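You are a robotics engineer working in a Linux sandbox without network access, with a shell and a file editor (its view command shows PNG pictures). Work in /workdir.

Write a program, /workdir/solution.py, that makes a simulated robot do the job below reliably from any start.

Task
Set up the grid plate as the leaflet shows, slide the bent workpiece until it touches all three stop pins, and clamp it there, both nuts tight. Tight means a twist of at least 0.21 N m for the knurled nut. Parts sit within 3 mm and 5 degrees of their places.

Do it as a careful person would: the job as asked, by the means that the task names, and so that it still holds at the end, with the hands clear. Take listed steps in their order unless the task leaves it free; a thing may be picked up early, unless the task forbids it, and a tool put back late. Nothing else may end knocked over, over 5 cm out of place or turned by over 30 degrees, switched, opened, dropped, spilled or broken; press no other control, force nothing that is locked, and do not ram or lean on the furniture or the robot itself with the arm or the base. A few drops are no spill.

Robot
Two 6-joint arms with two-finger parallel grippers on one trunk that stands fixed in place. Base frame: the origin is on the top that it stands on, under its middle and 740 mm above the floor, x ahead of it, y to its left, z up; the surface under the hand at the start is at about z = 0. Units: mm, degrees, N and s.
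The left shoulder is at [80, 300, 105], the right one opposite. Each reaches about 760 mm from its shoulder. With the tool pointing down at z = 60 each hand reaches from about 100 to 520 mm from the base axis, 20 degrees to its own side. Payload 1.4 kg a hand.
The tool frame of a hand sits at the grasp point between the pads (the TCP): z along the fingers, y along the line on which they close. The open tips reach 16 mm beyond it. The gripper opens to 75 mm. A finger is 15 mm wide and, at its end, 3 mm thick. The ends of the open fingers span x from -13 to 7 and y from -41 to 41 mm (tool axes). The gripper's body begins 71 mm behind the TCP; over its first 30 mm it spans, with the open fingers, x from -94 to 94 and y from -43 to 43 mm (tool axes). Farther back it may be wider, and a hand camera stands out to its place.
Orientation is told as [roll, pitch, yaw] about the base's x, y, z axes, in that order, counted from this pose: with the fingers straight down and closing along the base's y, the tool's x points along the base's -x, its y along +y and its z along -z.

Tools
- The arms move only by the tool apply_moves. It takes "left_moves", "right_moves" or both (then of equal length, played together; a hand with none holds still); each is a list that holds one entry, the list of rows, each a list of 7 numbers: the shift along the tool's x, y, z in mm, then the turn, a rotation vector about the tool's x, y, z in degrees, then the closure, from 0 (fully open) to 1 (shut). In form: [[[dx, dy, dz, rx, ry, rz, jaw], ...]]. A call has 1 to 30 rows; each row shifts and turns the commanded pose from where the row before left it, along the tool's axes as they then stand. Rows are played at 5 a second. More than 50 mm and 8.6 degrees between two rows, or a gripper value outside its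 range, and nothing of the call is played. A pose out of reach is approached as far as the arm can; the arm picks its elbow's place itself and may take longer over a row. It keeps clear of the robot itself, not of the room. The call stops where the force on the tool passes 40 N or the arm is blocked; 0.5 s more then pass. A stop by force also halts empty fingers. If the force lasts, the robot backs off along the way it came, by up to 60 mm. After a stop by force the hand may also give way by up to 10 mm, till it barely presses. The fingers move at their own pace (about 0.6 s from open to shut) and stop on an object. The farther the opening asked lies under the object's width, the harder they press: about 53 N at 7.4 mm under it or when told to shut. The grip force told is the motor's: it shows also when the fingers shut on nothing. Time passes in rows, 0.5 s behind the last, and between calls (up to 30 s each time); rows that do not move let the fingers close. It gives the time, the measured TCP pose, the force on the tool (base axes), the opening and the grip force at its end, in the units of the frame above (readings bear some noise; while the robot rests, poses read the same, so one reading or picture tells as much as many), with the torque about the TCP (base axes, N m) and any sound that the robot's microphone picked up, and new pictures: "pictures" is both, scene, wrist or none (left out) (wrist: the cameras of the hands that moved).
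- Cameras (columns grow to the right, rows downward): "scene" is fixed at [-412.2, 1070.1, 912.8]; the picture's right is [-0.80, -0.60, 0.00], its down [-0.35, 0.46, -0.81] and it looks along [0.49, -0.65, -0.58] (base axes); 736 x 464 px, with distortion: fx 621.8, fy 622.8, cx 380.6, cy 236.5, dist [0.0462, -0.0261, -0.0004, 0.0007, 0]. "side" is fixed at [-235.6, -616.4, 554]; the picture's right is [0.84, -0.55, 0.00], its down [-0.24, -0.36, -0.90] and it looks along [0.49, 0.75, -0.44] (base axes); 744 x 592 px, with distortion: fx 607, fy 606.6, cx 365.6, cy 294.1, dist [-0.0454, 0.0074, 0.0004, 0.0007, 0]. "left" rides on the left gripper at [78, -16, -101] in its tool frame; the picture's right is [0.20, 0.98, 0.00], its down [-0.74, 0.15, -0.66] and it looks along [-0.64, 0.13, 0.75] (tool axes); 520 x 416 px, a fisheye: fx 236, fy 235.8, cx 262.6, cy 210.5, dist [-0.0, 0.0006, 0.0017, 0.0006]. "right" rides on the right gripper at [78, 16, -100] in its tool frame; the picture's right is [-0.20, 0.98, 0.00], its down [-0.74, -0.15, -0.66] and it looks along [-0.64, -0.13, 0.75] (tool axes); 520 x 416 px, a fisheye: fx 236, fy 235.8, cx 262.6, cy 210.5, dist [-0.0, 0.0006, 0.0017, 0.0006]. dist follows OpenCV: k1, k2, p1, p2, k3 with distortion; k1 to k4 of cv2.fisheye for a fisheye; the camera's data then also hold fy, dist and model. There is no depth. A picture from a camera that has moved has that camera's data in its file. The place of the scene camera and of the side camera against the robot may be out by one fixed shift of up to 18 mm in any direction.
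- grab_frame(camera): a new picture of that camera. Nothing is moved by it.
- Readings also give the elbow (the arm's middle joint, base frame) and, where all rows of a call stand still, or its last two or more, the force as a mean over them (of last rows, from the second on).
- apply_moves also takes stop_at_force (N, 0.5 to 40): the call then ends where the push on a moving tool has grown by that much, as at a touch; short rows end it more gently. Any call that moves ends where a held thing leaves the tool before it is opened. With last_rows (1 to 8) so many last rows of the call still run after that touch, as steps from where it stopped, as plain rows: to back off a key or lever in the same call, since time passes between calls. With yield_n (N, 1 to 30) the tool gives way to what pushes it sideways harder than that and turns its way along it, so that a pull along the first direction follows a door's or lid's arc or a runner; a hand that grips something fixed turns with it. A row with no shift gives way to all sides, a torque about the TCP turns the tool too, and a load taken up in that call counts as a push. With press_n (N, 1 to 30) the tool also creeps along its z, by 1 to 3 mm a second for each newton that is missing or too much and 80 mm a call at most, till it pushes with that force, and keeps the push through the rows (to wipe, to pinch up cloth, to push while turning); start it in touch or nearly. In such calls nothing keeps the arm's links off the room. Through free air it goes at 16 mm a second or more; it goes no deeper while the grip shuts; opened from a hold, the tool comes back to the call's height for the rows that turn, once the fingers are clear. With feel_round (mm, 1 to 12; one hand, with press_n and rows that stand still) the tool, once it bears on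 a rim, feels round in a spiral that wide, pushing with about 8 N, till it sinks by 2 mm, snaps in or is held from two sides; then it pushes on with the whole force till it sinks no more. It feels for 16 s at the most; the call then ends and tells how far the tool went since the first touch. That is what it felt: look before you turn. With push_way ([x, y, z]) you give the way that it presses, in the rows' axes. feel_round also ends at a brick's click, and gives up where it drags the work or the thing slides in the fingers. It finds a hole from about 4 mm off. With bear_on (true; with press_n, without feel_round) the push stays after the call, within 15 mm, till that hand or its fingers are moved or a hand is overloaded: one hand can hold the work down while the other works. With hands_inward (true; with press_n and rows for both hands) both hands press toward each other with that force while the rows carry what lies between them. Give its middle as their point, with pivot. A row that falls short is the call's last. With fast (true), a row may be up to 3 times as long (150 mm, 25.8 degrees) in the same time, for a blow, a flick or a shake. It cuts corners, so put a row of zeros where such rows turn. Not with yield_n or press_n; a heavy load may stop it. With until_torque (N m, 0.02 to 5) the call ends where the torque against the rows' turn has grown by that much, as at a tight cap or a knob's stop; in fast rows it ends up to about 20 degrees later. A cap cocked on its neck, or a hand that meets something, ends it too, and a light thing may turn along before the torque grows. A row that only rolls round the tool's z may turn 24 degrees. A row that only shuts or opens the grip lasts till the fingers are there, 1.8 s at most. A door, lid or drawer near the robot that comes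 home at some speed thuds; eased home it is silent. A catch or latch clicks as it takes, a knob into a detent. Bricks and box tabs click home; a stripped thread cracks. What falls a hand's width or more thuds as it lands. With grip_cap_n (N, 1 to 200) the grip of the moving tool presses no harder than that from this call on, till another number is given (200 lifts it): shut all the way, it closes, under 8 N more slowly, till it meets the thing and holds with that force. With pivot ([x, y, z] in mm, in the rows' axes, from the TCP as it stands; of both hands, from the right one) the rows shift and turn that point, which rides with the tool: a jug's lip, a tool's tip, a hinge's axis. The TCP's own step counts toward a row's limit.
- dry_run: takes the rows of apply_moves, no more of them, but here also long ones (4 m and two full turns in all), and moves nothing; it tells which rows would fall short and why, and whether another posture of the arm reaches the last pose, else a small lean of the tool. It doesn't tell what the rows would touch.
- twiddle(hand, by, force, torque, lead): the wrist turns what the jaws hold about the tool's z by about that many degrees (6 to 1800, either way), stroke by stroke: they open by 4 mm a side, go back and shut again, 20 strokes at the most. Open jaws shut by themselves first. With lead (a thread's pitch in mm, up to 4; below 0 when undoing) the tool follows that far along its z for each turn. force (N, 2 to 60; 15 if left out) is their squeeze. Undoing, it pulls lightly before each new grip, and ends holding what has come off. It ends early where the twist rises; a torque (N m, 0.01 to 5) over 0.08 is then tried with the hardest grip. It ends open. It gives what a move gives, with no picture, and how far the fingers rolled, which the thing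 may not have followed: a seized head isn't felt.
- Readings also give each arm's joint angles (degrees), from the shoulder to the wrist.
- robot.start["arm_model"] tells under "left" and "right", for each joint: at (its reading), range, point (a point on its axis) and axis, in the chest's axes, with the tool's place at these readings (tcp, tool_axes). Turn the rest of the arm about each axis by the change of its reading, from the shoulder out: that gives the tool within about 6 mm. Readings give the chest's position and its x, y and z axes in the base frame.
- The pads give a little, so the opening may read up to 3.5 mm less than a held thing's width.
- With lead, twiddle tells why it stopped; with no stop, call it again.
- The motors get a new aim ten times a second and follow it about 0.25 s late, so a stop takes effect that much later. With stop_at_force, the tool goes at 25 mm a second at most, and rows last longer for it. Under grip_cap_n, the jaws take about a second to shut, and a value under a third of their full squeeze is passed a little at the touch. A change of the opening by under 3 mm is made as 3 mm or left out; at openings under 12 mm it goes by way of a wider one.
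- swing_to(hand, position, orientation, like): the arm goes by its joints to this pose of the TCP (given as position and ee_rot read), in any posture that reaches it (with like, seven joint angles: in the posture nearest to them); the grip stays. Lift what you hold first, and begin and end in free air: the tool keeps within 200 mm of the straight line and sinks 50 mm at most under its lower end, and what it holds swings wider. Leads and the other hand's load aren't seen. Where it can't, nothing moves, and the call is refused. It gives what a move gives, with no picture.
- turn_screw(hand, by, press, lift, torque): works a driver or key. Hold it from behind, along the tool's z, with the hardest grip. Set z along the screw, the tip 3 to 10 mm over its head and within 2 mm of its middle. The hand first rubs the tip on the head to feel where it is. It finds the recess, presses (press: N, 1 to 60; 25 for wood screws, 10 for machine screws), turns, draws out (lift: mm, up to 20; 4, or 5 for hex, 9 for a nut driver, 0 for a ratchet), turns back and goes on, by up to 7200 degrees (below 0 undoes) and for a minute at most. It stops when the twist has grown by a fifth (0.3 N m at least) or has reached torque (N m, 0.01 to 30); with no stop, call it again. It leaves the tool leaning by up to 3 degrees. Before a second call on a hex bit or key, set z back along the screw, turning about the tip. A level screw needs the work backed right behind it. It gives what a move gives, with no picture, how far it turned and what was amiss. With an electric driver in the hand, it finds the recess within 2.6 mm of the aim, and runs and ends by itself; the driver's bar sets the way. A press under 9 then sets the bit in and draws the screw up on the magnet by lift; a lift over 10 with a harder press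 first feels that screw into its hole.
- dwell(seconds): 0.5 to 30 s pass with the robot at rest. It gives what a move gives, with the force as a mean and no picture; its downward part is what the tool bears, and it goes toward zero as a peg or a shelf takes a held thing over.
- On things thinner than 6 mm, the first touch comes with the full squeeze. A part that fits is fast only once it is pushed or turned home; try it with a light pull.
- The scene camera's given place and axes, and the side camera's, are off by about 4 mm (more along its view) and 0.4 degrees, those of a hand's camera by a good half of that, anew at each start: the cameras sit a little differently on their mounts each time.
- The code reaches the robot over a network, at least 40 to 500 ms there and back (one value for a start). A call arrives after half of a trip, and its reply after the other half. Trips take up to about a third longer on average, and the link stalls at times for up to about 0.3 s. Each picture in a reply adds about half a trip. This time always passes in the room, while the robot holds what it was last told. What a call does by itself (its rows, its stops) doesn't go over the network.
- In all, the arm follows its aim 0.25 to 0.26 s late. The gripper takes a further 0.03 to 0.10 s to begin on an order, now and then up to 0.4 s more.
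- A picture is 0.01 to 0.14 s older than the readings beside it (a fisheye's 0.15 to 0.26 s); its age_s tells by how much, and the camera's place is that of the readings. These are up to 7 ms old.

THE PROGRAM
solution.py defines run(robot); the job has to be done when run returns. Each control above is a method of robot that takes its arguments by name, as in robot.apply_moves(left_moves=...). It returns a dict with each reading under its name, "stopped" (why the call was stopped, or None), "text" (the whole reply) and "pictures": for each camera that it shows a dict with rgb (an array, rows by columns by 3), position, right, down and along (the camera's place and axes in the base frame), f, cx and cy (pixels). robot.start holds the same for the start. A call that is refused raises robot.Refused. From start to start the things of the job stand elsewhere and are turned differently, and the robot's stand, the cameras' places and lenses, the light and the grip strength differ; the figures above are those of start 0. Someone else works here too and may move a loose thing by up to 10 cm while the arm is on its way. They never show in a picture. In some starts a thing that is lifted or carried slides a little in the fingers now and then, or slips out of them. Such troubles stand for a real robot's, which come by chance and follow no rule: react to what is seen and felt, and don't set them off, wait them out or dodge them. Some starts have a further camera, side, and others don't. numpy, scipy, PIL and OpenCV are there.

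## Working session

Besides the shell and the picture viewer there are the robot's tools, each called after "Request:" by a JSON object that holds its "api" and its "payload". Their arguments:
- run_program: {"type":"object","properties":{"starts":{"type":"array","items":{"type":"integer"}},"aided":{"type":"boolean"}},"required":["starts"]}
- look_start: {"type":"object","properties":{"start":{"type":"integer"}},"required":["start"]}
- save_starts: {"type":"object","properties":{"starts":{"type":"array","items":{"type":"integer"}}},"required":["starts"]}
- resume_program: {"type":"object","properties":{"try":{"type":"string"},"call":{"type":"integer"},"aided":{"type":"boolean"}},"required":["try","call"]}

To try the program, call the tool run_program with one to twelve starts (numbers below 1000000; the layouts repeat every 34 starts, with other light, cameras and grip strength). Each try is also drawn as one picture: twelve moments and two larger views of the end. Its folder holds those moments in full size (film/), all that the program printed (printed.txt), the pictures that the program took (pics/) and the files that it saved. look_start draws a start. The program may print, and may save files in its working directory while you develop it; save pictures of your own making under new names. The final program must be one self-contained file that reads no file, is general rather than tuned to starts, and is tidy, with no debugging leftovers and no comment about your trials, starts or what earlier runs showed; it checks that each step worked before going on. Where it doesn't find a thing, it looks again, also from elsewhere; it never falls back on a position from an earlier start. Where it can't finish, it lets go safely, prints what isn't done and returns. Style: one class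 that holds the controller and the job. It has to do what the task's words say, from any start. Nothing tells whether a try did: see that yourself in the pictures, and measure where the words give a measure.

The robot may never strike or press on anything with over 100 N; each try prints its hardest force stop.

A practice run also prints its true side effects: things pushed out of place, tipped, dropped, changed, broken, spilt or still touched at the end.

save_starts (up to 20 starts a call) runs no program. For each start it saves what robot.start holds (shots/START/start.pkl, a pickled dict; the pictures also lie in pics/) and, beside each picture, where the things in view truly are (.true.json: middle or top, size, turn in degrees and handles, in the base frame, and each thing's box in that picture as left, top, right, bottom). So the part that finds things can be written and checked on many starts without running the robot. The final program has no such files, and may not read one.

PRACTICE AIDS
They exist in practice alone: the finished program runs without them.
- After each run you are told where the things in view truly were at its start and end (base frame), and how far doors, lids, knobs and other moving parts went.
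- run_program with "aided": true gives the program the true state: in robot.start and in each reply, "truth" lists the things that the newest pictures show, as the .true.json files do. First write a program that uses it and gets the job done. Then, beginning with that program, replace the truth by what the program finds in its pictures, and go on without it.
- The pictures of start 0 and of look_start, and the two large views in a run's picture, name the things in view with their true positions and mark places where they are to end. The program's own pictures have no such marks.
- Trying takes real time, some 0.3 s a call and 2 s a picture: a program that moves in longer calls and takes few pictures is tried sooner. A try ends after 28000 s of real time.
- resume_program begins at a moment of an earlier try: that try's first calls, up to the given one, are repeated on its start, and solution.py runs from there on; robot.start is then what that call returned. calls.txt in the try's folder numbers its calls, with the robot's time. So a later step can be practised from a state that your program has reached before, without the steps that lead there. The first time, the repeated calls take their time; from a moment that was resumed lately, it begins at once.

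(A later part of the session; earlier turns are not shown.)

```bash
cd /workdir && cat src/g_act.py
```

```text
    # ---- Close looks

    def unhidden(self, view, part=None):
        """A picture without what the parts hide. Given a part, all that stands in front of it is left out."""
        eye = view.camera[:3, 3]
        reach = np.inf if part is None else np.linalg.norm(middle(part) - eye)
        before = [other for other in self.parts if other is not part and np.linalg.norm(middle(other) - eye) < reach]
        hidden = cover(view, [piece for other in before for piece in part_pieces(other)], 2)
        if part is not None:
            walls = [shape for shape in self.rack + [self.plate_solid()] if middle(part)[2] < shape.at[2, 3] + shape.half[2]]
            hidden |= shade_of(view, walls, reach)
        return masked(view, hidden)

    def refit(self, view, part, frame, spread, moves=()):
        """Corrects a part's pose from a picture, if it is about where it was taken to be, or where one of some moves
        in a frame would have put it."""
        view = self.unhidden(view, part)
        trials = [(part.at, reaches, 0) for reaches in (REACHES[-4:], REACHES[-6:], REACHES)]
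        trials += [(frame @ move @ np.linalg.inv(frame) @ part.at, REACHES[-6:], 0.05 + 0.3 * abs(move[0, 2])) for move in moves]
        best, found = 0.7 if part.kind is WORKPIECE else 0.5, False
        for guess, reaches, handicap in trials:
            fit = fit_outline([view], part.kind, guess, frame, spread, reaches)
            merit = fit.quality - handicap - 0.008 * bool(moves) * np.sum((fit.change[:6] / spread) ** 2)
            if merit > max(best + 0.02, 0.68 * bool(handicap)):
                best, found, part.at = merit, True, fit.at
            if best > 0.83:
                break
        return found

    def refit_resting(self, view, part, spread):
        return self.refit(view, part, pose(position=middle(part)), resting_spread(part, spread))

    def refit_held(self, view, part):
        """Finds where a part lies in the fingers; it may have slid down or swivelled."""
        tool = self.tool(view.arm)
        part.at = tool @ part.grip
        slips = [pose(turn(Y, angle), -slide * tool[2, :3] * (X + Z)) for angle in (0, 15, -15, 30, -30) for slide in range(0, 25, 6)]
        self.refit(view, part, tool, [2.5, 0.5, 1.5, 1.5, 3, 1.5], slips[1:])
        part.grip = np.linalg.inv(tool) @ part.at

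    def plate_in(self, view):
        """The plate's pose as one picture has it, which cancels what is left of the arm's errors there.
        If much is left, the picture is also used for the calibration."""
        fix = find_holes(self.unhidden(view), np.linalg.inv(self.plate) @ view.camera, 0.6)
        if fix is None:
            return self.plate
        seen = np.linalg.inv(fix.camera) @ pose(position=HOLE_DEPTH_SEEN * Z)
        if len(fix.holes) > 6 and np.linalg.norm((view.camera @ seen - self.plate)[:3, 3]) > 4.5:
            self.add_sighting(view, fix)
        return view.camera @ seen

    def identify(self, views, part):
        """The kinds and poses that fit near pictures of a part, best first, with scores up to 1."""
        open_views, out = [self.unhidden(view, part) for view in views], []
        bare = [self.bare(view, part) for view in open_views]
        steel = part.kind is WORKPIECE

        def rated(guess, used, spread):
            frame = pose(position=middle(guess))
            fit = fit_outline(open_views[used], guess.kind, guess.at, frame, spread, REACHES if steel else (7, 5, 3, 2, 2))
            coloured = match(bare[used], guess.kind, place(fit.at, guess.kind.middle), [fit.at], 1)[0][0]
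            return fit.quality if steel else 0.6 * fit.quality + 0.4 * coloured, fit.at

        for leaning in (False, True):
            guesses = distinct(self.explain(bare, alike(part.kind), middle(part), leaning), 35, 4)
            if steel:
                around = dots((-20, 0, 20), (-20, 0, 20)) if leaning else dots([0], [0])
                guesses += [new_part(WORKPIECE, part.at @ pose(turn(Z, yaw), at), 0) for at in around for yaw in (0, 14, -14)]
            for guess in guesses:
                if leans(guess):
                    guess.at = rated(guess, slice(None), [4, 4, 4, 10, 10, 10])[1]
                fits = [rated(guess, slice(k, k + 1), resting_spread(guess, 4 + 4 * steel)) for k in range(len(views))]
                unlikely = 0.05 * leans(guess) + 0.05 * (guess.at[2, 2] < -0.9 and guess.kind is not PAD)
                at = fits[0][1] if leans(guess) else grounded(views[0], guess, fits[0][1])
                out.append(new_part(guess.kind, at, np.mean([score for score, _ in fits]) - unlikely))
            out.sort(key=lambda guess: -guess.score)
            if out and out[0].score > (0.8 if steel else 0.7):
                break
        return distinct(out, 20, 2)

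    def inspect(self, part):
        """Looks at a resting part from near by and follows it if it was moved. It is forgotten if it is not found."""
        for _ in range(3):
            views, guesses = [], []
            for slant in (36, 64):
                view = self.look_from(slant, middle(part), (160, 200, 260, 340), views)
                if view is None:
                    break
                views.append(view)
                guesses = self.identify(views, part)
                scores = [guess.score for guess in guesses] + [0, 0]
                if scores[0] < 0.25 or scores[0] > max(0.62, scores[1] + 0.11) and not leans(guesses[0]):
                    break
            if guesses and guesses[0].score > {"black": 0.52, "steel": 0.7}.get(part.kind.colour, 0.4):
                part.kind, part.at, part.score = guesses[0].kind, guesses[0].at, guesses[0].score
                self.map_around(views, middle(part))
                return True
            moved = self.recognise(views, [part.kind], cells_near(middle(part), 150), part) if views else []
            moved = [guess for guess in moved if guess.score > 0.25 and np.linalg.norm(middle(guess) - middle(part)) > 8]
            if not moved:
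                break
            part.kind, part.at = moved[0].kind, moved[0].at
        self.forget(part)
        return False

    def on_plate(self, part):
        return gap(self.plate_solid(), middle(part)[None] * (X + Y))[0] < 0

    def forget(self, part):
        self.parts.remove(part)
        self.missed[part.kind] = middle(part) * (X + Y)

    def survey(self):
        """Pictures of the whole bench from both hands."""
        views = []
        for arm in self.arms:
            self.set_jaw(arm, 75, 0)
            views += [self.look(arm) for q in SURVEY if self.travel(arm, mirrored(arm.side, q) + arm.errors[:6])]
        return views

    def take_stock(self, views):
        """Maps the bench anew, with all the loose parts on it."""
        self.parts = [part for part in self.parts if part.home]
        self.map_bench(views)
        self.parts += self.recognise(views, KINDS)
        self.map_clutter()

    def candidates(self, kind):
        """Things that may be loose parts of a kind: known ones, then ones near where it was lost, then ones anywhere."""
        def known():
            loose = [part for part in self.parts if not part.home and part.kind in alike(kind)]
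            return sorted(loose, key=lambda part: (part.tries + (part.kind is not kind), not self.on_plate(part), -part.score))

        def around(point, distances, looks):
            views = []
            for _ in range(looks):
                views += filter(None, [self.look_from(10, point, distances, views)])
                for part in self.recognise(views, [kind], cells_near(point, 260))[:3] if views else ():
                    self.parts.append(part)
                    yield part

        yield from known()
        if kind in self.missed:
            yield from around(self.missed[kind], (250, 320), 3)
        self.take_stock([self.develop(view) for view in self.survey()])
        yield from known()
        for _, point, _ in islands(opened(self.ground & ~self.clear & ~self.known, 4)):
            yield from around(point, (200, 280), 1)
        for point in dots((160, 420), (0, 280, -280, 560, -560)):
            yield from around(point, (280, 360), 1)

    # ---- Handling

    def attempt(self, action, part, step):
        """Does a planned step. If it fails, steps like it count as costlier from then on."""
        if step and not action(part, step):
            step.arm.failures.append(step.tool)
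            return False
        return bool(step)

    def grasp(self, part, step):
        """Shuts the fingers on a part. Tells whether they have it."""
        arm, kind = step.arm, part.kind
        self.set_jaw(arm, (step.width or kind.width) + JAW_ROOM, 0)
        if not self.travel(arm, self.solve(arm, hover(step.tool))):
            return False
        before = part.at
        if not self.refit_resting(self.develop(self.look(arm)), part, 1.5):
            return False
        tool = part.at @ np.linalg.inv(before) @ step.tool
        if np.linalg.norm((tool - step.tool)[:3, 3]) > 8:
            return False
        if self.glide(arm, tool @ pose(position=-4 * Z), 9):
            self.glide(arm, hover(self.tool(arm)), 8)
            return False
        self.settle(arm, tool, within=0.9, tries=3)
        self.set_jaw(arm, 0, 4)
        if not self.holds(arm, kind) and (arm.width < 4 or kind is WORKPIECE):
            self.let_go(arm, step.width or kind.width)
            return False
        part.grip, part.source, arm.held = np.linalg.inv(self.tool(arm)) @ part.at, tool, part
        if self.holds(arm, kind) and step.width is None:
            anchor = place(np.linalg.inv(part.at), tool[:3, 3]) * (Z if kind.closing is None else 1)
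            part.grip = squared(kind, part.grip, anchor)
        return True

    def holds(self, arm, kind):
        """Whether the fingers stand as they do with a part squarely between them."""
        return abs(arm.width + 1.2 - kind.width) < 2.6 and arm.width > EMPTY

    def unhand(self, arm):
        if arm.held:
            arm.held.at = self.tool(arm) @ arm.held.grip
            arm.held.grip = arm.held = None

    def let_go(self, arm, width=0):
        """Opens the fingers beyond a width, or beyond where they stand, and backs away."""
        self.unhand(arm)
        self.set_jaw(arm, max(width, arm.width + 1) + JAW_ROOM - 4, 3)
        self.glide(arm, hover(self.tool(arm)), 8)

    def tool_for(self, part, at, near):
        """The tool's pose, closest to a given one, that holds a part at a pose."""
        spin = 0
        if part.kind.closing is None:
            local = np.linalg.inv(at) @ near @ part.grip
            spin = np.degrees(np.arctan2(local[1, 0] - local[0, 1], local[0, 0] + local[1, 1]))
        return at @ pose(turn(Z, spin)) @ np.linalg.inv(part.grip)

    def put(self, part, step):
        """Carries the part in the hand to a stop and sets it down, still held. Tells whether that worked."""
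        arm, stop, grip = step.arm, step.stop, part.grip
        arrived = self.travel(arm, self.solve(arm, shifted(step.tool, stop.rise * Z)))
        if not arrived:
            self.glide(arm, shifted(self.tool(arm), 30 * Z), 5)
        view = self.develop(self.look(arm))
        at = stop.at if stop.name is None else self.plate_in(view) @ np.linalg.inv(self.plate) @ stop.at
        self.refit_held(view, part)
        tool = self.tool_for(part, at, step.tool)
        if not arrived or twist(part.kind, grip, part.grip) > 5 or np.linalg.norm((tool - step.tool)[:3, 3]) > 7:
            return False
        if not self.reachable(arm, self.solve(arm, shifted(tool, np.outer((0, stop.rise), Z))), 0).all():
            return False
        if self.sunk(part.kind, stop.at):
            return self.seat(arm, part, tool, self.sunk(part.kind, stop.at))
        self.settle(arm, shifted(tool, (stop.rise - 8) * Z), part.kind.middle @ part.grip[:3, :3].T + part.grip[:3, 3], 1.5, 2)
        return not (self.glide(arm, shifted(tool, 3 * Z), 5) or self.glide(arm, shifted(tool, -2 * Z), 2, False))

    def seat(self, arm, part, tool, depth):
        """Lowers a held part into its hole or over its stud. While it bears on the rim, it is tried farther and farther aside,
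        mostly along the camera's line of sight, where the pictures tell least. If it bears too early, it hangs lower."""
        along = turn(Z, heading(tool[:3, 3] - (tool @ arm.mount)[:3, 3]))
        rim, floor = tool[2, 3] + depth, tool[2, 3] + THREAD_LENGTH * (part.kind is NUT)
        tries, spacing = (22, 0.8) if part.kind is STRAP else (10, 1.5)
        for k in range(tries):
            aim = shifted(tool, along @ (turn(Z, 137.5 * k)[:, 0] * spacing * np.sqrt(k) * [1.25, 0.8, 0]))
            self.glide(arm, shifted(aim, (depth + 5) * Z), 6)
            self.settle(arm, shifted(aim, (depth + 3) * Z), part.grip[:3, 3], 0.5, 2 if k else 4)
            aim[2, 3] = max(self.tool(arm)[2, 3], rim + 3) - 15
            if self.glide(arm, aim, 3, False) or not self.holds(arm, part.kind):
                break
            here = self.tool(arm)
            if here[2, 3] < max(rim - 6, floor + 1.5):
                self.glide(arm, shifted(here, (floor - 3 - here[2, 3]) * Z), 3, False)
                return True
            if here[2, 3] > rim + 4.5:
                part.grip = shifted(part.grip, (rim - here[2, 3]) * here[2, :3] * (X + Z))
                break
        self.glide(arm, shifted(self.tool(arm), (max(rim - self.tool(arm)[2, 3], 0) + LIFT + 4) * Z), 5)
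        return False

    def dropped(self, arm):
        """Whether the part has left the fingers. Then it is lost till it is found again."""
        part = arm.held
        if arm.width > EMPTY:
            return False
        self.let_go(arm)
        self.forget(part)
        return True

    def set_aside(self, arm):
        """Leaves the part in the hand at a free place near by, from a little above it if the fingers are in the way,
        or else where it was taken."""
        part, here = arm.held, self.tool(arm)[:3, 3]
        near = sorted(self.relays(part), key=lambda stop: np.linalg.norm(stop.at[:3, 3] - here) + 30 * stop.cost)[:80]
        stops = (self.stop(part.kind, shifted(stop.at, height * Z), name=stop.name) for height in (0, 7, 18)
                 for stop in near if not (height and stop.name))
        for _, step in zip(range(4), filter(None, (self.plan(part, stop, arm, False) for stop in stops))):
            if self.attempt(self.put, part, step):
                return self.let_go(arm)
            if self.dropped(arm):
                return None
        self.travel(arm, self.solve(arm, shifted(part.source, 60 * Z)))
        lowest = place(self.tool(arm) @ part.grip, part.kind.corners)[:, 2].min()
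        self.glide(arm, shifted(self.tool(arm), -lowest * Z), 4, False, stop_at_force=12)
        return self.let_go(arm)

    def drag(self, piece):
        """Draws the workpiece toward an arm with shut fingers laid behind its flange, for when it is too far to be gripped."""
        arm = min(self.arms, key=lambda arm: abs(piece.at[1, 3] - 300 * arm.side))
        shapes, toward = self.obstacles(piece), heading([60, 300 * arm.side, 0] - piece.at[:3, 3])
        leans = (turn(Z, toward + np.arange(150, 211, 10))[:, None] @ turn(Y, -np.arange(3, 50, 5)) @ DOWN).reshape(-1, 3, 3)
        spots = np.repeat(dots(np.arange(-56, 57, 8), np.arange(-36, 31, 6)), len(leans), 0)
        tools = pose(np.resize(leans, (len(spots), 3, 3)), place(piece.at, spots + 3 * Z)) @ pose(position=(-6, 0, -16))
        q = self.solve(arm, np.array([tools, shifted(tools, 40 * Z)]))
        good = self.reachable(arm, q, 3).all(0)
        good[good] = self.clearance(arm, q[0, good], hand_balls(0, 0), shapes + part_solids(piece)[1:])[1:].min(0) > 2
        best = np.where(good, tools[:, 2, 2] + np.abs(spots[:, 0]) / 40, np.inf).argmin()
        ways = turn(Z, toward + np.arange(-70, 71, 10))[:, :, 0]
        swept = place(piece.at, WORKPIECE.balls[:, :3]) + ways[:, None, None] * np.linspace(30, DRAG, 5)[:, None, None]
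        room = np.min([gap(shape, swept).min((1, 2)) for shape in shapes + FEET + [self.plate_solid()]], 0)
        along, across, _ = (ways @ piece.at[:3, :3]).T
        hooked = np.abs(spots[best, 0] + (44 - spots[best, 1]) * along / np.maximum(across, 0.01))
        pull = DRAG * ways[(np.minimum(room, 20) + 30 * ways @ ways[7] - 100 * ramp(hooked, 35, 70)).argmax()]
        self.set_jaw(arm, 0, 0)
        if good.any() and self.travel(arm, q[1, best]):
            self.glide(arm, shifted(tools[best], -5 * Z), 5, False)
            self.glide(arm, shifted(tools[best], pull - 5 * Z), 3, False)
            piece.at = shifted(piece.at, 0.4 * pull)
            self.glide(arm, shifted(self.tool(arm), 60 * Z - 0.15 * pull), 6)

    def carry(self, part, goal):
        """Takes a part to a goal, or to a place from which it can be taken better. Tells whether it is at the goal."""
        take = self.plan(part, goal) or self.plan_pinch(part)
        if take is None and part.kind is WORKPIECE and not self.on_plate(part):
            self.drag(part)
            return False
        if not self.attempt(self.grasp, part, take):
            part.tries += 1
            return False
        arm = take.arm
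        self.glide(arm, shifted(self.tool(arm), (take.stop.rise + 3) * Z), 5)
        for _ in range(4):
            step = take.width is None and self.holds(arm, part.kind) and self.plan(part, goal, arm)
            if self.attempt(self.put, part, step):
                self.let_go(arm)
                return step.stop is goal
            if self.dropped(arm):
                return False
        self.set_aside(arm)
        return False
```

```bash
cd /workdir && cat src/h_job.py src/z_run.py
```

```text
    # ---- The job

    def get_bearings(self):
        """Calibrates both arms on the plate, maps the bench and finds the parts."""
        raised = [(arm, mirrored(arm.side, SURVEY[0])) for arm in self.arms]
        rows = max(len(self.sweep(arm, [q])) for arm, q in raised)
        self.play([(arm, self.sweep(arm, [q], rows)) for arm, q in raised])
        views = self.survey()
        for arm in self.arms:
            self.learn_camera(arm, [view for view in views if view.arm is arm])
        unused = [self.develop(view) for view in views]
        for _ in range(2):
            unused = [view for view in unused if not self.sight_plate(view)]
        if self.plate is None:
            raise Unfinished("the grid plate was not found")
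        self.map_bench([view for view in self.rebased(views) if view.arm.sightings])
        self.map_clutter(BIN_HEIGHT)
        for arm in self.arms[::-1]:
            for _ in range(4 if arm.sightings else 7):
                been = np.array([sighting.q for sighting in arm.sightings] + [view.q for view in views if view.arm is arm][len(SURVEY):] + [arm.q])

                def rate(sight, q):
                    novelty = np.linalg.norm((q[:, None] - been) * [1, 1.5, 1.5, 1, 1, 0.4], axis=2).min(1)
                    return 4 * np.maximum(0, sight[:, 2] + 0.8) + np.abs(q[:, 4]) / 40 - novelty / 30

                view = self.look_at(arm, self.plate[:3, 3], (230, 300, 380), rate)
                if view is not None:
                    views.append(view)
                    self.sight_plate(view)
        self.take_stock(self.rebased(views))

    def rebased(self, views):
        for view in views:
            view.camera = self.camera(view.arm, view.q, view.slack)
        return views

    def offset(self, part, at, view):
        """How far a picture shows a part from a pose on the plate: shift and turn. None if it does not show it there."""
        part.at = at = self.plate_in(view) @ at
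        turning = 1 if part.kind.closing is None else 5
        if not self.refit(view, part, pose(position=middle(part)), [2, 2, 2, 1.5, 1.5, turning]):
            return None
        return as_change(np.linalg.inv(at) @ part.at)

    def sits(self, part, at):
        """Whether a part that was just let go is seen at its place, by the hand as it stands or else from elsewhere."""
        views = [self.develop(self.look(self.busy))]
        while views[-1] is not None:
            off = self.offset(part, at, views[-1])
            if off is not None and (np.abs(off) < ([9, 9, 4, 4, 4, 8] if part.kind is WORKPIECE else [3, 3, 3, 4, 4, 3])).all():
                part.at = self.plate @ at @ nudge(off * [1, 1, 0, 0, 0, 1] * (part.kind.closing is not None))
                return True
            if len(views) == 3:
                break
            views.append(self.look_from(35, place(self.plate @ at, part.kind.middle), (160, 220), views))
        return False

    def install(self, entry):
        """Brings a part to its place in the fixture."""
        kind = entry.kind
        at = shifted(entry.at, OFF_THE_PINS * (kind is WORKPIECE))
        rests = shifted(at, THREAD_LENGTH * Z * (kind is NUT))
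        for _ in range(14):
            part = next((part for part in self.candidates(kind) if self.inspect(part) and part.kind is kind), None)
            if part is None:
                raise Unfinished(f"no loose {kind.name} was found")
            if self.carry(part, self.stop(kind, self.plate @ at, name=entry.hole)) and self.sits(part, rests):
                part.home = entry
                return part
        raise Unfinished(f"the {kind.name} could not be put at {entry.hole}")

    def gaps(self, piece):
        """The workpiece's gaps to the three pins, as a picture from above shows them."""
        view = self.look_from(0, place(self.plate, np.array([-15.0, -5, 17])), (170, 220))
        at = np.linalg.inv(self.plate) @ piece.at
        off = None if view is None else self.offset(piece, at, view)
        if off is None:
            return np.full(3, np.inf)
        piece.at = self.plate @ at @ nudge(off)
        pins = [GRID[entry.hole] + 16 * Z for entry in FIXTURE if entry.kind is PIN]
        return gap(part_solids(piece)[0], place(self.plate, np.array(pins))) - 8

    def touches(self, piece):
        return self.gaps(piece).max() < 0.5

    def slide(self, piece):
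        """Slides the workpiece by its flange against the side pins and along them to the end pin, rocks it home,
        and gives it a last push with one finger."""
        goal = self.stop(WORKPIECE, self.plate @ piece.home.at, name=piece.home.hole)
        for _ in range(5):
            step = self.plan(piece, goal, relay=False)
            if self.attempt(self.grasp, piece, step):
                arm, axes, view = step.arm, self.plate[:3, :3], self.develop(self.look(step.arm))
                plate = self.plate_in(view)
                self.refit_held(view, piece)
                home = self.tool_for(piece, plate @ piece.home.at, step.tool)
                home[2, 3] = self.tool(arm)[2, 3]
                away = (self.tool(arm) - home)[:3, 3] @ axes[:, 0]

                def push(x, y, yaw=0.0):
                    self.glide(arm, pose(turn(Z, yaw) @ home[:3, :3], home[:3, 3] + axes @ [x, y, 0]), 1.5, False)

                for aim in ((away, 6), (away, 2), (-5, 2), (-4, 8, 1.5), (-4, 8, -1.5), (-4, 8)):
                    push(*aim)
                self.unhand(arm)
                self.set_jaw(arm, 12, 3)
                push(-3, 12)
                self.glide(arm, home, 2)
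                self.glide(arm, hover(self.tool(arm)), 8)
            if self.touches(piece):
                return
        raise Unfinished("the workpiece does not touch all three pins")

    def free_turn(self, arm, nut, ask):
        """The widest run of headings, falling, through which an upright hand can turn a nut.
        It keeps well off the robot's body, or comes as near as the robot allows when asked."""
        yaws = np.arange(180, -180, -7.5)
        q = self.solve(arm, self.on_nut(nut.at, yaws, 0))
        free = self.reachable(arm, q, 5) & self.reachable(arm, self.solve(arm, self.on_nut(nut.at, yaws, HOVER)), 3)
        _, beside, body = self.clearance(arm, np.where(free[:, None], q, WORK_POSE), NUT.hand, self.obstacles(nut))
        run = longest_run(free & (beside > 2) & (body > (BODY_HIT if ask else BODY_CLEAR)))
        if ask and len(run) > 1:
            run = run[longest_run(np.r_[np.concatenate([self.permitted(arm, q[half]) for half in np.array_split(run, 2)]), False])]
        return yaws[run[:1]] - 7.5 * np.arange(min(len(run), 30))

    def on_nut(self, at, yaws, height):
        return at @ pose(turn(Z, yaws) @ DOWN, np.multiply.outer(20 + height + 0 * yaws, Z))

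    def reach_nut(self, nut, end):
        """Brings open fingers round a nut at one end of their stroke. Gives the arm, the nut's lowest pose,
        the stroke's headings and the nut's height."""
        for ask in (False, True):
            choices = [(arm, self.free_turn(arm, nut, ask)) for arm in self.arms]
            arm, yaws = max(choices, key=lambda choice: len(choice[1]) + 0.5 * (choice[0] is self.busy))
            if len(yaws) > 14:
                break
        self.set_jaw(arm, NUT.width + JAW_ROOM - 4, 0)
        if len(yaws) < 5 or not self.travel(arm, self.solve(arm, self.on_nut(nut.at, yaws[end], HOVER))):
            raise Unfinished(f"no hand can turn the nut at {nut.home.hole}")
        at = self.plate_in(self.develop(self.look(arm))) @ nut.home.at
        height = max(nut.at[2, 3] - (self.plate @ nut.home.at)[2, 3], 0)
        self.glide(arm, self.on_nut(at, yaws[end], height), 7)
        return arm, at, yaws, height

    def loosen(self, nut):
        arm, at, yaws, height = self.reach_nut(nut, -1)
        self.set_jaw(arm, 0, 3)
        self.play([(arm, self.solve(arm, self.on_nut(at, yaws[::-1], height)))], False)
        self.let_go(arm, NUT.width)

    def tighten(self, nut):
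        """Runs a nut down its stud, stroke by stroke, and twists it tight. Tells whether it took the twist."""
        arm, at, yaws, height = self.reach_nut(nut, 0)
        tight, fall = False, THREAD_PITCH * (yaws[0] - yaws) / 360
        for _ in range(int(1.6 * THREAD_LENGTH / fall[-1])):
            self.set_jaw(arm, 0, 3)
            if not self.holds(arm, NUT):
                break
            ring = self.solve(arm, self.on_nut(at, yaws[1:], height - 0.8 - fall[1:]))
            tight = self.play([(arm, ring)], False, until_torque=0.25) and self.twist_tight(arm, at, height, yaws[-1])
            if tight:
                break
            height = max(height - fall[-1], 0)
            self.set_jaw(arm, NUT.width + JAW_ROOM - 4, 2)
            back = yaws[:np.abs((self.yaw_on(arm, at) - yaws + 180) % 360 - 180).argmin() + 1][::-1]
            self.play([(arm, self.solve(arm, self.on_nut(at, np.r_[back[1::2], yaws[0]], height)))], fast=True)
        self.let_go(arm, NUT.width)
        nut.at = shifted(self.plate @ nut.home.at, (0 if tight else height) * Z)
        return bool(tight)

    def yaw_on(self, arm, at):
        return heading((np.linalg.inv(at) @ self.tool(arm))[:3, :3] @ -X)

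    def twist_tight(self, arm, at, height, last):
        """Twists on in small steps till the wrist trails far enough, then eases off. False if the nut still runs."""
        yaw, lags = self.yaw_on(arm, at), [0]
        for turned in np.arange(2, min((yaw - last) % 360 + 4, 40), 1.5):
            self.play([(arm, self.solve(arm, self.on_nut(at, np.array([yaw - turned]), height - 0.8)))], False)
            lags.append(arm.q[5] - arm.aim[5])
            if lags[-1] > TIGHT_LAG:
                break
        self.play([(arm, [self.joints(arm)])], False)
        return lags[-1] > TIGHT_LAG or len(lags) > 12 and min(lags[-8:]) > LEAST_LAG

    def clamp(self, nut):
        """Tightens a nut and sees that it is down on its strap."""
        for _ in range(3):
            if self.tighten(nut) and self.sits(nut, nut.home.at):
                return
        raise Unfinished(f"the nut at {nut.home.hole} is not tight")

    def work(self):
        self.get_bearings()
        for part in list(filter(self.on_plate, self.parts)):
            self.inspect(part)
        for entry in FIXTURE:
            part = self.install(entry)
            if entry.kind is WORKPIECE:
                piece = part
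                self.slide(piece)
        nuts = [part for part in self.parts if part.home and part.kind is NUT]
        for _ in range(3):
            if not self.touches(piece):
                self.slide(piece)
            for nut in nuts + nuts[:1]:
                self.clamp(nut)
            if self.touches(piece) or self.touches(piece):
                return
            for nut in nuts:
                self.loosen(nut)
        raise Unfinished("the workpiece leaves its pins as it is clamped")

    def run(self):
        try:
            self.work()
            print("The workpiece is clamped against its three pins and both nuts are tight.")
        except (Unfinished, self.robot.Refused) as trouble:
            left = [f"{entry.kind.name} at {entry.hole}" for entry in FIXTURE if entry not in [part.home for part in self.parts]]
            print(f"Not done: {trouble}. Not in place: {', '.join(left) or 'nothing'}. The workpiece is not clamped.")
        for arm in self.arms:
            if arm.held:
                self.set_aside(arm)
        for arm in sorted(self.arms, key=lambda arm: arm is not self.busy):
            self.park(arm)


def run(robot):
    Fixturer(robot).run()
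```

```bash
cd /workdir && cat src/b_tparts.py
```

```text
def lathe(*profile, sides=24):
    """The corners of a turned piece from its (radius, height) pairs."""
    circle = turn(Z, np.arange(sides) * 360 / sides)[:, :, 0]
    return np.vstack([circle * radius + height * Z for radius, height in profile])


def ramp(value, low, high):
    return np.clip((value - low) / (high - low), 0, 1)


def tint(view, colour):
    """How well each pixel of a picture shows a colour, from 0 to 1."""
    if colour not in view.tints:
        red, blue = view.hue[..., 0], view.hue[..., 1]
        plain = ramp(np.hypot(red - MAT_HUE[0], blue - MAT_HUE[1]), 0.12, 0.24) * ramp(np.hypot(red, blue), 0.34, 0.24)
        shade = cv2.GaussianBlur(view.light, (0, 0), 0.7) - view.mat_light
        view.tints[colour] = {
            "blue": lambda: ramp(blue - red, 0.4, 0.7) * ramp(blue, 0.05, 0.25),
            "brass": lambda: ramp(blue, -0.32, -0.55) * ramp(red + 0.2 * blue, 0.35, 0.2),
            "orange": lambda: ramp(red + 0.2 * blue, 0.25, 0.5),
            "black": lambda: np.maximum(plain * ramp(shade, 0.5, 0.2), ramp(shade, -0.55, -0.9) * ramp(np.hypot(red, blue), 0.5, 0.35)),
            "steel": lambda: plain,
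            "white": lambda: plain * ramp(shade, 0.3, 0.7),
            "mat": lambda: cv2.erode(view.mat.view(np.uint8), np.ones((2, 2))),
            "any": lambda: ramp(np.hypot(red - MAT_HUE[0], blue - MAT_HUE[1]), 0.12, 0.24),
        }[colour]().astype(np.float32)
    return view.tints[colour]


def grasp_table(closing, headings, anchors, depths, contact):
    """Tool poses in a part's frame that close on its contact points, and their costs."""
    rotations = (turn(closing, np.arange(-180, 180, 7.5))[:, None] @ turn(Z, headings) @ DOWN).reshape(-1, 3, 3)
    tools = np.concatenate([pose(rotations, anchor - rotations @ [1 - depth / 4, 0, 16 - depth])
                            for anchor in np.array(anchors, float) for depth in depths])
    x, _, z = np.moveaxis(place(np.linalg.inv(tools), np.array(contact, float)), -1, 0)
    front, back, _ = finger_slice(16 - z)
    held = (z < 15) & (z > -14) & (x < front - 1) & (x > back + 1)
    length = np.sqrt(12 * sum(np.ma.array(v, mask=~held).var(1).filled(0) for v in (x, z)))
    bite = np.max(np.where(held, 16 - z, 0), 1)
    good = length > 5
    return tools[good], 8 / length[good] + 8 / bite[good]


def part_kind(name, pieces, bores, width, grasps, stances, closing=None):
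    """A kind of part: its convex pieces with their colours, its bores (x, y, top, radius), how it is gripped,
    and how it can lie on the bench (turn, cost of leaving it so). Turned parts have no closing way of their own."""
    corners, solids, balls = np.vstack([points for _, points in pieces]), [], []
    for _, points in pieces:
        low, high = points.min(0), points.max(0)
        half, radius = (high - low) / 2, 0.0
        if closing is None:
            half, radius = half * Z, half[0]
        solids.append(solid(pose(position=(low + high) / 2), half, radius))
        rim = [np.linspace(a, b, int((b - a) / 18) + 2) for a, b in zip(low, high)]
        balls += [(x, y, z, 1) for x in rim[0] for y in rim[1] for z in rim[2]]
    stances = [(pose(rotation, -(corners @ rotation.T)[:, 2].min() * Z), cost) for rotation, cost in stances]
    return Record(name=name, pieces=pieces, bores=bores, width=width, grasps=grasps[0], grasp_costs=grasps[1],
                  stances=stances, closing=closing, corners=corners, solids=solids, balls=np.array(balls),
                  hand=hand_balls(width + JAW_ROOM, width), colour=pieces[0][0], size=np.linalg.norm(np.ptp(corners, axis=0)),
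                  anchor=grasps[0][:, :3, 3].mean(0), middle=(pieces[0][1].min(0) + pieces[0][1].max(0)) / 2,
                  spins=pose(turn(Z, np.arange(0, 360, 15 if closing is None else 360))))


def round_grasps(low, high, heights):
    return grasp_table(Y, [0], np.outer(heights, Z), (4, 6, 9, 12), np.outer(np.arange(low, high + 0.1), Z))


UPRIGHT, FLIPPED, LYING = turn(Y, [0, 180, 90])
PEG = lathe((3.8, 0), (4.8, 1), (4.8, PEG_LENGTH))
STRAP_SIDE = ((-12.8, 0), (-12.8, 9.85), (24, 9.85), (45.4, 4.1), (45.4, 0))
PAD = part_kind("pad", [("blue", lathe((12.8, 14), (12.8, 28.1), (11.9, 29))), ("any", PEG)], [], 26,
                round_grasps(14, 28, (19, 21.5, 24)), [(UPRIGHT, 4), (FLIPPED, 0), (LYING, 1)])
PIN = part_kind("pin", [("brass", lathe((7.85, 14), (7.85, 54.4), (6.3, 56))), ("brass", PEG)], [], 16,
                round_grasps(14, 54, (20, 29, 38, 47)), [(UPRIGHT, 12), (LYING, 3)])
SLEEVE = part_kind("sleeve", [("black", lathe((8.7, 0), (9.45, 0.7), (9.45, 16.3), (8.7, 17)))], [(0, 0, 17, 4.8)], 18.7,
                   round_grasps(1, 16, (7, 10)), [(UPRIGHT, 0), (LYING, 6)])
NUT = part_kind("nut", [("black", lathe((14.7, 5), (14.7, 17))), ("black", lathe((8, 0), (8, 5)))], [(0, 0, 17, 4.2)], 29.5,
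                round_grasps(5, 17, (11,)), [(UPRIGHT, 0), (FLIPPED, 0), (LYING, 3)])
STRAP = part_kind("strap", [("orange", np.array([[x, y, z] for x in (-10.75, 10.75) for y, z in STRAP_SIDE]))], [(0, 0, 9.85, 4.65)], 22,
                  grasp_table(X, [90, -90], [(0, 3, 5)], (2, 3, 4.5, 7),
                              [(0, y, z) for y in range(-12, 23, 2) for z in range(1, 10, 2)]),
                  [(UPRIGHT, 0), (FLIPPED, 0), (turn(X, 90), 6)], X)
WORKPIECE = part_kind("workpiece", [("steel", box((-70, -45, 0), (70, 45, 2))), ("steel", box((-70, 43, 0), (70, 45, 34)))],
                      [(-50, 12, 2, 4.5), (50, 12, 2, 4.5)], 2,
                      grasp_table(Y, [0, 180], [(0, 44, 22)], (6, 11), [(x, 44, z) for x in range(-24, 25, 3) for z in range(4, 35, 3)]),
                      [(UPRIGHT, 0)], Y)


PINCHES = (turn(Z, np.arange(0, 360, 10))[:, None, None] @ turn(X, np.arange(-24, 25, 12))[:, None]
           @ turn(Y, np.arange(-62, 41, 6)) @ DOWN).reshape(-1, 3, 3)
KINDS = (WORKPIECE, PAD, PIN, STRAP, NUT, SLEEVE)


def new_part(kind, at, score):
    """A part: its pose, how well it was recognised, its failed grasps, its pose in a hand, that hand's pose
    as it took it, and its entry in the fixture."""
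    return Record(kind=kind, at=at, score=score, tries=0, grip=None, source=None, home=None)


def alike(kind):
    return [other for other in KINDS if other.colour == kind.colour]


def twist(kind, a, b):
    """The angle between two poses of a part, as far as it can be told."""
    if kind.closing is not None:
        return np.linalg.norm(as_change(np.linalg.inv(a) @ b)[3:])
    along = a[:3, 2] @ b[:3, 2]
    return np.degrees(np.arccos(np.clip(abs(along) if kind is SLEEVE else along, -1, 1)))


def distinct(guesses, angle, count):
    """The first few guesses that differ in kind or by more than an angle."""
    out = []
    for guess in guesses:
        if len(out) == count or guess.score < 0.05:
            break
        if all(guess.kind is not other.kind or twist(guess.kind, guess.at, other.at) > angle for other in out):
            out.append(guess)
    return out


def leans(part):
    return max(part.at[2, :3] @ stance[2, :3] for stance, _ in part.kind.stances) < 0.99 and (
        part.kind.closing is not None or 0.14 < abs(part.at[2, 2]) < 0.99)


def resting_spread(part, spread, height=2):
    """How far a part that rests on something may be from its pose: shifts and turns."""
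    even = part.kind.closing is None and abs(part.at[2, 2]) > 0.9
    return [spread, spread, height, 0.7, 0.7, 1 if even else 2 * spread]


def grounded(view, part, at):
    """A pose of a part, moved along the line of sight till it is as low as the part stands."""
    sight = place(at, part.kind.middle) - view.camera[:3, 3]
    rise = place(part.at, part.kind.corners)[:, 2].min() - place(at, part.kind.corners)[:, 2].min()
    return shifted(at, sight * rise / sight[2])


def part_pieces(part):
    return [place(part.at, corners) for _, corners in part.kind.pieces]


def middle(part):
    return place(part.at, part.kind.middle)


def part_solids(part):
    return [solid(part.at @ shape.at, shape.half, shape.radius) for shape in part.kind.solids]


def load_balls(part):
    return np.c_[place(part.grip, part.kind.balls[:, :3]), part.kind.balls[:, 3]]


def hover(tools):
    """Where the open fingers come from on their way to a grasp."""
    return shifted(tools, HOVER * unit(Z - tools[..., :3, 2]))


def passages(stop, tools):
    """The poses that the tool passes on its ways to a stop and from it."""
    return np.array([hover(tools), (tools + hover(tools)) / 2, tools, shifted(tools, stop.rise * Z)])


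def likeness(tools, earlier, stop):
    """For each earlier tool pose near a stop, the distances of some tool poses from it and their alignment, up to 3."""
    for tool in earlier:
        if np.linalg.norm((tool - stop.at)[:3, 3]) < 130:
            yield np.linalg.norm((tools - tool)[:, :3, 3], axis=1), np.einsum("nij,ij->n", tools[:, :3, :3], tool[:3, :3])


def squared(kind, grip, anchor):
    """A part's pose in the hand once the shut fingers have squared and centred it."""
    way = grip[1, :3]
    want = unit(way * [1, 1, 0]) if kind.closing is None else kind.closing * np.sign(way @ kind.closing)
    rotation = grip[:3, :3] @ Rotation.from_rotvec(np.cross(want, way)).as_matrix()
    return pose(rotation, place(grip, anchor) * [1, 0, 1] - rotation @ anchor)


def outline(view, kind, at):
    """Points on a thing's outline and on the rims of its bores, their normals in the picture, and the colour inside."""
    rings, out = [], []
    for colour, corners in kind.pieces:
        corners = place(at, corners)
        ring = corners[cv2.convexHull(project(view, corners).astype(np.float32), returnPoints=False)[:, 0]]
        rings.append((colour, ring))
    facing = at[:3, 2] @ unit(view.camera[:3, 3] - at[:3, 3])
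    for x, y, top, radius in kind.bores if abs(facing) > 0.35 else ():
        rings.append((None, place(at, lathe((radius, top * (facing > 0))) + [x, y, 0])))
    traced = []
    for colour, ring in rings:
        ring = np.vstack([ring, ring[:1]])
        length = np.r_[0, np.cumsum(np.linalg.norm(np.diff(project(view, ring), axis=0), axis=1) + 1e-6)]
        stops = np.linspace(0, length[-1], int(np.clip(length[-1] / 2, 12, 110)), endpoint=False)
        points, ahead = (resample(ring, length, (stops + extra) % length[-1]) for extra in (0, 0.3))
        pixels = project(view, points)
        normals = unit(project(view, ahead) - pixels)[:, ::-1] * [1, -1]
        traced.append((colour, points, pixels, normals * np.sign(((pixels - pixels.mean(0)) * normals).sum())))
    for colour, points, pixels, normals in traced:
        keep = np.all([sample(view.free.view(np.uint8), pixels + normals * d) > 0 for d in (-1.5, 2.5)], 0)
        for other, _, around, _ in traced[:len(kind.pieces)]:
            if around is not pixels and (colour or other is not None and around is not traced[0][2]):
                polygon = around.astype(np.float32)
                keep &= np.array([cv2.pointPolygonTest(polygon, p, True) < -0.3 for p in (pixels + normals).tolist()])
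        if keep.any():
            out.append((colour, points[keep], pixels[keep], normals[keep]))
    return out


def find_edges(view, colour, pixels, normals, reach):
    """How far along each normal the nearest fitting edge lies, and how sure that is."""
    along = np.arange(-reach - 2, reach + 2.1, 0.5)
    line = pixels[:, None] + normals[:, None] * along[:, None]
    side = normals[:, None, ::-1] * [0.8, -0.8]
    colours = np.sqrt(sum(sample(view.rgb.astype(np.float32), line + k * side) for k in (-1, 0, 1)) / 3)
    steps = np.array([values[:, 6:-2] - values[:, 2:-6] for values in (colours, colours ** 3.6)])
    if colour == "brass":
        own = unit((colours ** 3.6 * sample(tint(view, colour), line)[..., None] ** 4).sum((0, 1)))
        steps[1] -= (steps[1] @ own)[..., None] * own
    strength, sharp = np.sqrt(steps.mean(-1) ** 2 + 9 * steps.var(-1))
    score = strength / (strength + 1.0)
    if colour:
        match = sample(tint(view, colour), line)
        inside, outside = match[:, :-8], match[:, 8:]
        score = score * (0.15 + inside) * (1.2 - outside * (colour != "steel" or reach > 2.5))
    best = np.clip((score * (1 - 0.35 * (along[4:-4] / reach) ** 2)).argmax(1), 1, score.shape[1] - 2)
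    sure = np.minimum(score[np.arange(len(best)), best] / 0.4, 1)
    for values in (strength, sharp, sharp, sharp):
        around = np.take_along_axis(values, best[:, None] + [-1, 0, 1], 1)
        best = np.clip(best + around.argmax(1) - 1, 1, score.shape[1] - 2)
    around = np.take_along_axis(sharp, best[:, None] + [-1, 0, 1], 1)
    return along[best + 4] + 0.5 * peak_offset(*around.T), sure * (around.argmax(1) == 1)


REACHES = (22, 14, 9, 6, 4, 3, 2, 2)


def fit_outline(views, kind, at, frame, spread, reaches):
    """Moves a thing, by shifts and turns in a frame's axes that are likely within a spread, till its outline fits."""
    x, spread, local = np.zeros(7), np.r_[spread, 0.35], np.linalg.inv(frame) @ at
    quality, error = 0.0, spread
    for reach in reaches:
        now, rows, misses, weights = frame @ nudge(x), [], [], []
        for view in views:
            for colour, points, pixels, normals in outline(view, kind, now @ local):
                offset, sure = find_edges(view, colour, pixels, normals, reach)
                moves = np.concatenate([np.broadcast_to(frame[:3, :3].T[:, None], (3, len(points), 3)),
                                        np.radians(np.cross(frame[:3, :3].T[:, None], points - now[:3, 3]))])
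                slopes = ((project(view, points + 0.1 * moves) - pixels) * normals).sum(-1).T / 0.1
                rows.append(np.c_[slopes, np.full(len(points), 1.0 if colour else -1.0)])
                misses.append(offset - rows[-1][:, 6] * x[6])
                weights.append(sure)
        if not rows:
            break
        rows, misses, weights, step = np.vstack(rows), np.concatenate(misses), np.concatenate(weights), np.zeros(7)
        for scale in (reach, reach / 2, max(reach / 4, 0.5), max(reach / 4, 0.5)):
            trust = weights / (1 + ((misses - rows @ step) / scale) ** 2) / 0.8 ** 2
            normal = rows.T @ (rows * trust[:, None]) + np.diag(spread ** -2.0)
            step = np.linalg.solve(normal, rows.T @ (trust * misses) - x / spread ** 2)
        x = x + step
        quality = np.sum(np.sqrt(weights) * (np.abs(misses - rows @ step) < 1.0)) / max(len(misses), 20)
        error = np.sqrt(np.diag(np.linalg.inv(normal)))
    return Record(at=frame @ nudge(x) @ local, quality=quality, change=x, error=error)



def cheapest_chain(table, stop_costs, grasp_costs, holder):
    """The cost and the (stop, arm, grasp) steps of the best way to stop 0, from stop 1 or from an arm's last grasp.
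    The table holds the cost of each stop for each arm and grasp."""
    to_go, rounds = np.where(np.arange(len(table)), np.inf, 0.0), []
    for _ in range(4):
        leaving = table + to_go[:, None, None]
        taking = (table + leaving.min(0) + grasp_costs).reshape(len(table), -1)
        rounds.append((leaving, taking))
        to_go = np.r_[0, (taking.min(1) + stop_costs)[1:]]
    if holder is None:
        total, hold = taking[1].min(), divmod(taking[1].argmin(), table.shape[2])
        steps = [(1, *hold)]
    else:
        steps, hold = [], (holder, table.shape[2] - 1)
        total = leaving[:, hold[0], hold[1]].min()
    if not np.isfinite(total):
        return total, []
    for k in range(3, -1, -1):
        stop = rounds[k][0][:, hold[0], hold[1]].argmin()
        steps.append((stop, *hold))
        if stop == 0:
            return total, steps
        hold = divmod(rounds[k - 1][1][stop].argmin(), table.shape[2])
        steps.append((stop, *hold))
```

```bash
cd /workdir && cat t_near.py; cat exp13.py; cat exp12.py; cat dev_log.py; cat dev_run.py
```

```text
from dev_off import *
exec(open('exp9_data.py').read()+open('exp9.py').read())
f=Fixturer(Record(start=pickle.load(open('runs/020_start1/start.pkl','rb'))))
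for a in f.arms: a.errors=a.errors*0
stage(f,7); p=[p for p in f.parts if p.kind is STRAP and p.at[0,3]<0][0]; print(middle(p))
S=[]
def barred(s,arm,hand,stop,tool):
    q=s.solve(arm,passages(stop,tool)); S.append((arm.name,q[2].round(),s.clearance(arm,q,hand,[])[2].round(),tool[:3,2].round(2).tolist())); arm.barred.append(tool); return True
Fixturer.barred=barred
f.plan(p,f.stop(STRAP,f.plate@FIXTURE[9].at,name='C1')); print(len(S))
for s in S[:12]: print(*s)
S.clear(); f.plan_pinch(p); print(len(S))
for s in S[:25]: print(*s)
def work(f):
    restore(f); arm=f.arms[1]; f.busy=f.arms[0]
    part=new_part(STRAP,pose(turn(Z,59),(-17.9,-212.9,5))@pose(position=-STRAP.middle),1); f.parts=[part]
    f.furniture=[solid(f.plate,(80,60,45))]
    log('q',[a.q for a in f.arms])
    old=f.robot.r.dry_run; n=[0]
    class R:
        def __getattr__(s,k):
            if k!='dry_run': return getattr(r0,k)
            def g(**kw):
                o=r0.dry_run(**kw); n[0]+=1
                if n[0]<8: log('DRY',list(kw),o['text'][:700])
                return o
            return g
    r0=f.robot.r; f.robot.r=R()
    oldp=Fixturer.permitted
    def perm(s,a,q):
        if n[0]<7: log('ask',a.name,'from',a.q.round(),'to',q[2].round())
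        return oldp(s,a,q)
    Fixturer.permitted=perm
    f.plan(part,f.stop(STRAP,f.plate@FIXTURE[9].at,name='C1'))
Fixturer.work=work
LAY=[7,13,20,24,1,3,23,30,31,32,12,26]
STAT=[0,0,0]
class Dry:
    def __init__(s,r): s.r=r; s.start=r.start; s.Refused=r.Refused
    def __getattr__(s,n):
        def call(**k):
            out=getattr(s.r,n)(**k)
            if n=='dry_run':
                short=[int(row) for rows in re.findall(r"short: row ([\d, ]+)", out['text']) for row in rows.split(",")]
                STAT[0]+=1; STAT[1]+=any(r<=6 for r in short); STAT[2]+=any(6<r<=11 for r in short)
            return out
        return call
def run(robot):
    f=Fixturer(Dry(robot))
    for a in f.arms: a.errors=a.errors*0
    raised=[(a,mirrored(a.side,SURVEY[0])) for a in f.arms]; n=max(len(f.sweep(a,[q])) for a,q in raised)
    f.play([(a,f.sweep(a,[q],n)) for a,q in raised]); [f.park(a) for a in f.arms]
    out=open('log.txt','w')
    for s in (LAY[0::2] if robot.start['left_position'][0]==393.8 else LAY[1::2]):
        STAT[:]=0,0,0; trial(f,s,out); print('   dry runs, short in swing, short in descent',STAT,file=out,flush=True)

# ---- dev logging
import pickle,time
np.set_printoptions(suppress=True,linewidth=200,precision=1)
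LOG=open('log.txt','w'); F=None; VIEWS=[]
def log(*a): print(f"{getattr(F,'reply',{}).get('t',0):.0f}s #{CALLS[0]}",*a,file=LOG,flush=True)
CALLS=[0]; CAP=[2300]
class Spy:
    def __init__(s,r): s.r=r; s.start=r.start; s.Refused=r.Refused
    def __getattr__(s,n):
        def call(**k):
            if getattr(F,'reply',{}).get('t',0)>CAP[0]: raise TimeoutError('time cap')
            CALLS[0]+=1; out=getattr(s.r,n)(**k)
            if out.get('stopped') or n not in('apply_moves','grab_frame','dry_run') or 'sound' in out['text'] or n!='dry_run' and 'short' in out['text']: log(n,'|',' '.join(l for l in out['text'].splitlines() if not l.startswith(('left_','right_','chest','t:')))[:600])
            return out
        return call
def wrap(name,after):
    old=getattr(Fixturer,name)
    def new(self,*a,**k):
        t=time.process_time(); r=old(self,*a,**k); after(self,r,time.process_time()-t,*a,**k); return r
    setattr(Fixturer,name,new)
def _look(f,v,dt,arm):
    v.n=len(VIEWS); v.t=getattr(f,'reply',{}).get('t',0)
    VIEWS.append(dict(hand=arm.name,rgb=cv2.imencode('.png',v.rgb)[1],q=v.q,slack=v.slack,width=v.width,lens=v.lens,others=[q for _,q in v.others],fits=[],errors=arm.errors,plate=f.plate,t=v.t))
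wrap('look',_look)
_fo=fit_outline
def fit_outline(views,kind,at,frame,spread,reaches):
    r=_fo(views,kind,at,frame,spread,reaches); v=views[0]
    if hasattr(v,'n'):
        VIEWS[v.n]['fits'].append((kind.name,at,r.at,r.quality,v.camera)); reaches[0]==7 or log(f'  fit v{v.n} {kind.name} q={r.quality:.2f}',r.change,'at',place(r.at,kind.middle))
    return r
wrap('plan',lambda f,r,dt,part,goal,holder=None,relay=True: log('plan',part.kind.name,'held' if holder else '',r and f"{r.arm.name} cost {r.cost:.1f} stop {r.stop.name} {r.stop.at[:3,3]} axis {r.stop.at[:3,2]} toolz {r.tool[:3,2]} q {f.solve(r.arm,r.tool).round()} skew {np.degrees(np.arcsin(min(1,abs(r.tool[:3,1]@r.stop.at[:3,2 if part.kind.closing is None else 1 if part.kind is STRAP else 0])))):.0f}",'barred',[len(a.barred) for a in f.arms],f'{dt:.1f}cpu'))
wrap('grasp',lambda f,r,dt,part,step: log('grasp',r,'w',step.arm.width,part.grip is not None and part.grip[:3,3]))
wrap('plate_in',lambda f,r,dt,v: log('  plate_in',r is not f.plate and as_change(np.linalg.inv(f.plate)@r)))
def _glide(f,r,dt,arm,goal,*a,**k):
    if PECK and a[:1]==(3,) and len(PECK[-1])%2: PECK[-1].append(f.tool(arm))
    if arm.held or r: log('  glide',r or '',f.tool(arm)[:3,3]-goal[:3,3],'F',arm.force,'w',arm.width)
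wrap('glide',_glide)
wrap('settle',lambda f,r,dt,arm,goal,*a,**k: (PECK and PECK[-1].append(f.tool(arm)),log('  settle',r,f.tool(arm)[:3,3]-goal[:3,3])))
wrap('go',lambda f,r,dt,arm,goal: r or log('GO FAILED',arm.name,goal,f.joints(arm)))
def desc(g): return f"{g.kind.name} {g.score:.2f} {middle(g)} t{np.degrees(np.arccos(np.clip(g.at[2,2],-1,1))):.0f} y{heading(g.at[:3,0]):.0f}"
wrap('identify',lambda f,r,dt,views,part: log(' identify',[v.n for v in views],' | '.join(map(desc,r)),f'{dt:.1f}cpu'))
wrap('recognise',lambda f,r,dt,views,*a: log(' recognise',[v.n for v in views],' | '.join(map(desc,r)),f'{dt:.1f}cpu'))
wrap('inspect',lambda f,r,dt,part: r or log('INSPECT FAILED',desc(part)))
wrap('put',lambda f,r,dt,part,step: log('put' if r else 'PUT FAILED',step.stop.name,'grip',part.grip[:3,3]))
wrap('plan_pinch',lambda f,r,dt,part: log('PINCH',part.kind.name,r and f"{r.arm.name} cost {r.cost:.1f} w {r.width} toolz {r.tool[:3,2]} y {r.tool[:3,1]} q {f.solve(r.arm,r.tool).round()}",f'{dt:.1f}cpu'))
wrap('set_aside',lambda f,r,dt,arm: log('ASIDE',f.tool(arm)[:3,3]))
PECK=[]
_seat=Fixturer.seat
def seat(f,arm,part,tool,depth):
    PECK.append([]); r=_seat(f,arm,part,tool,depth); P=np.array(PECK.pop()); ax=turn(Z,heading(tool[:3,3]-(tool@arm.mount)[:3,3]))
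    tip=lambda t:(place(t,part.grip[:3,3])-place(tool,part.grip[:3,3]))@ax
    log('SEAT' if r else 'SEAT FAILED',part.kind.name,len(P)//2,f'lean {np.degrees(np.arccos(-tool[2,2])):.0f}',' '.join(f'({tip(a)[0]:.1f},{tip(a)[1]:.1f}>{tip(b)[2]-depth:.1f})' for a,b in zip(P[0::2],P[1::2]))); return r
Fixturer.seat=seat
wrap('drag',lambda f,r,dt,p: log('DRAG',f.tool(f.busy)[:3,2:].T,p.at[:3,3]))
wrap('dropped',lambda f,r,dt,arm: r and log('DROPPED',f.tool(arm)[:3,3]))
wrap('offset',lambda f,r,dt,part,at,v: log('  offset',v.n,r))
wrap('sits',lambda f,r,dt,part,at: log('sits' if r else 'SITS FAILED',part.kind.name))
wrap('gaps',lambda f,r,dt,part: log('gaps',r.round(2).tolist()))
wrap('free_turn',lambda f,r,dt,arm,nut,ask: log('free_turn',arm.name,r[:1],len(r)))
wrap('twist_tight',lambda f,r,dt,arm,at,h,last: log('twist_tight',r,f'h {h:.1f}','T',f.reply[arm.name+'_wrist_torque']))
wrap('tighten',lambda f,r,dt,nut: log('tighten' if r else 'TIGHTEN FAILED'))
wrap('install',lambda f,r,dt,e: log('=== installed',e.kind.name,e.hole))
wrap('get_bearings',lambda f,r,dt: log('plate',f.plate[:3,3],heading(f.plate[:3,0]),[len(a.sightings) for a in f.arms],len(f.leaflet),len(f.rack),f'{dt:.0f}cpu'))
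def dump(f):
    pickle.dump(f.robot.start,open('start.pkl','wb')); pickle.dump(VIEWS,open('views.pkl','wb'))
    pickle.dump(dict(plate=f.plate,arms=[(a.errors,a.mount,getattr(a,'gains',None)) for a in f.arms]),open('cal.pkl','wb'))
def run(robot):
    global F
    F=f=Fixturer(Spy(robot)); t=time.process_time()
    try: f.run()
    except Exception:
        import traceback; log('CRASH',traceback.format_exc()); print('CRASH',traceback.format_exc()[-300:])
    finally:
        dump(f); import resource; log('END cpu',round(time.process_time()-t),'rss',resource.getrusage(0).ru_maxrss//1024,'views',len(VIEWS))
```

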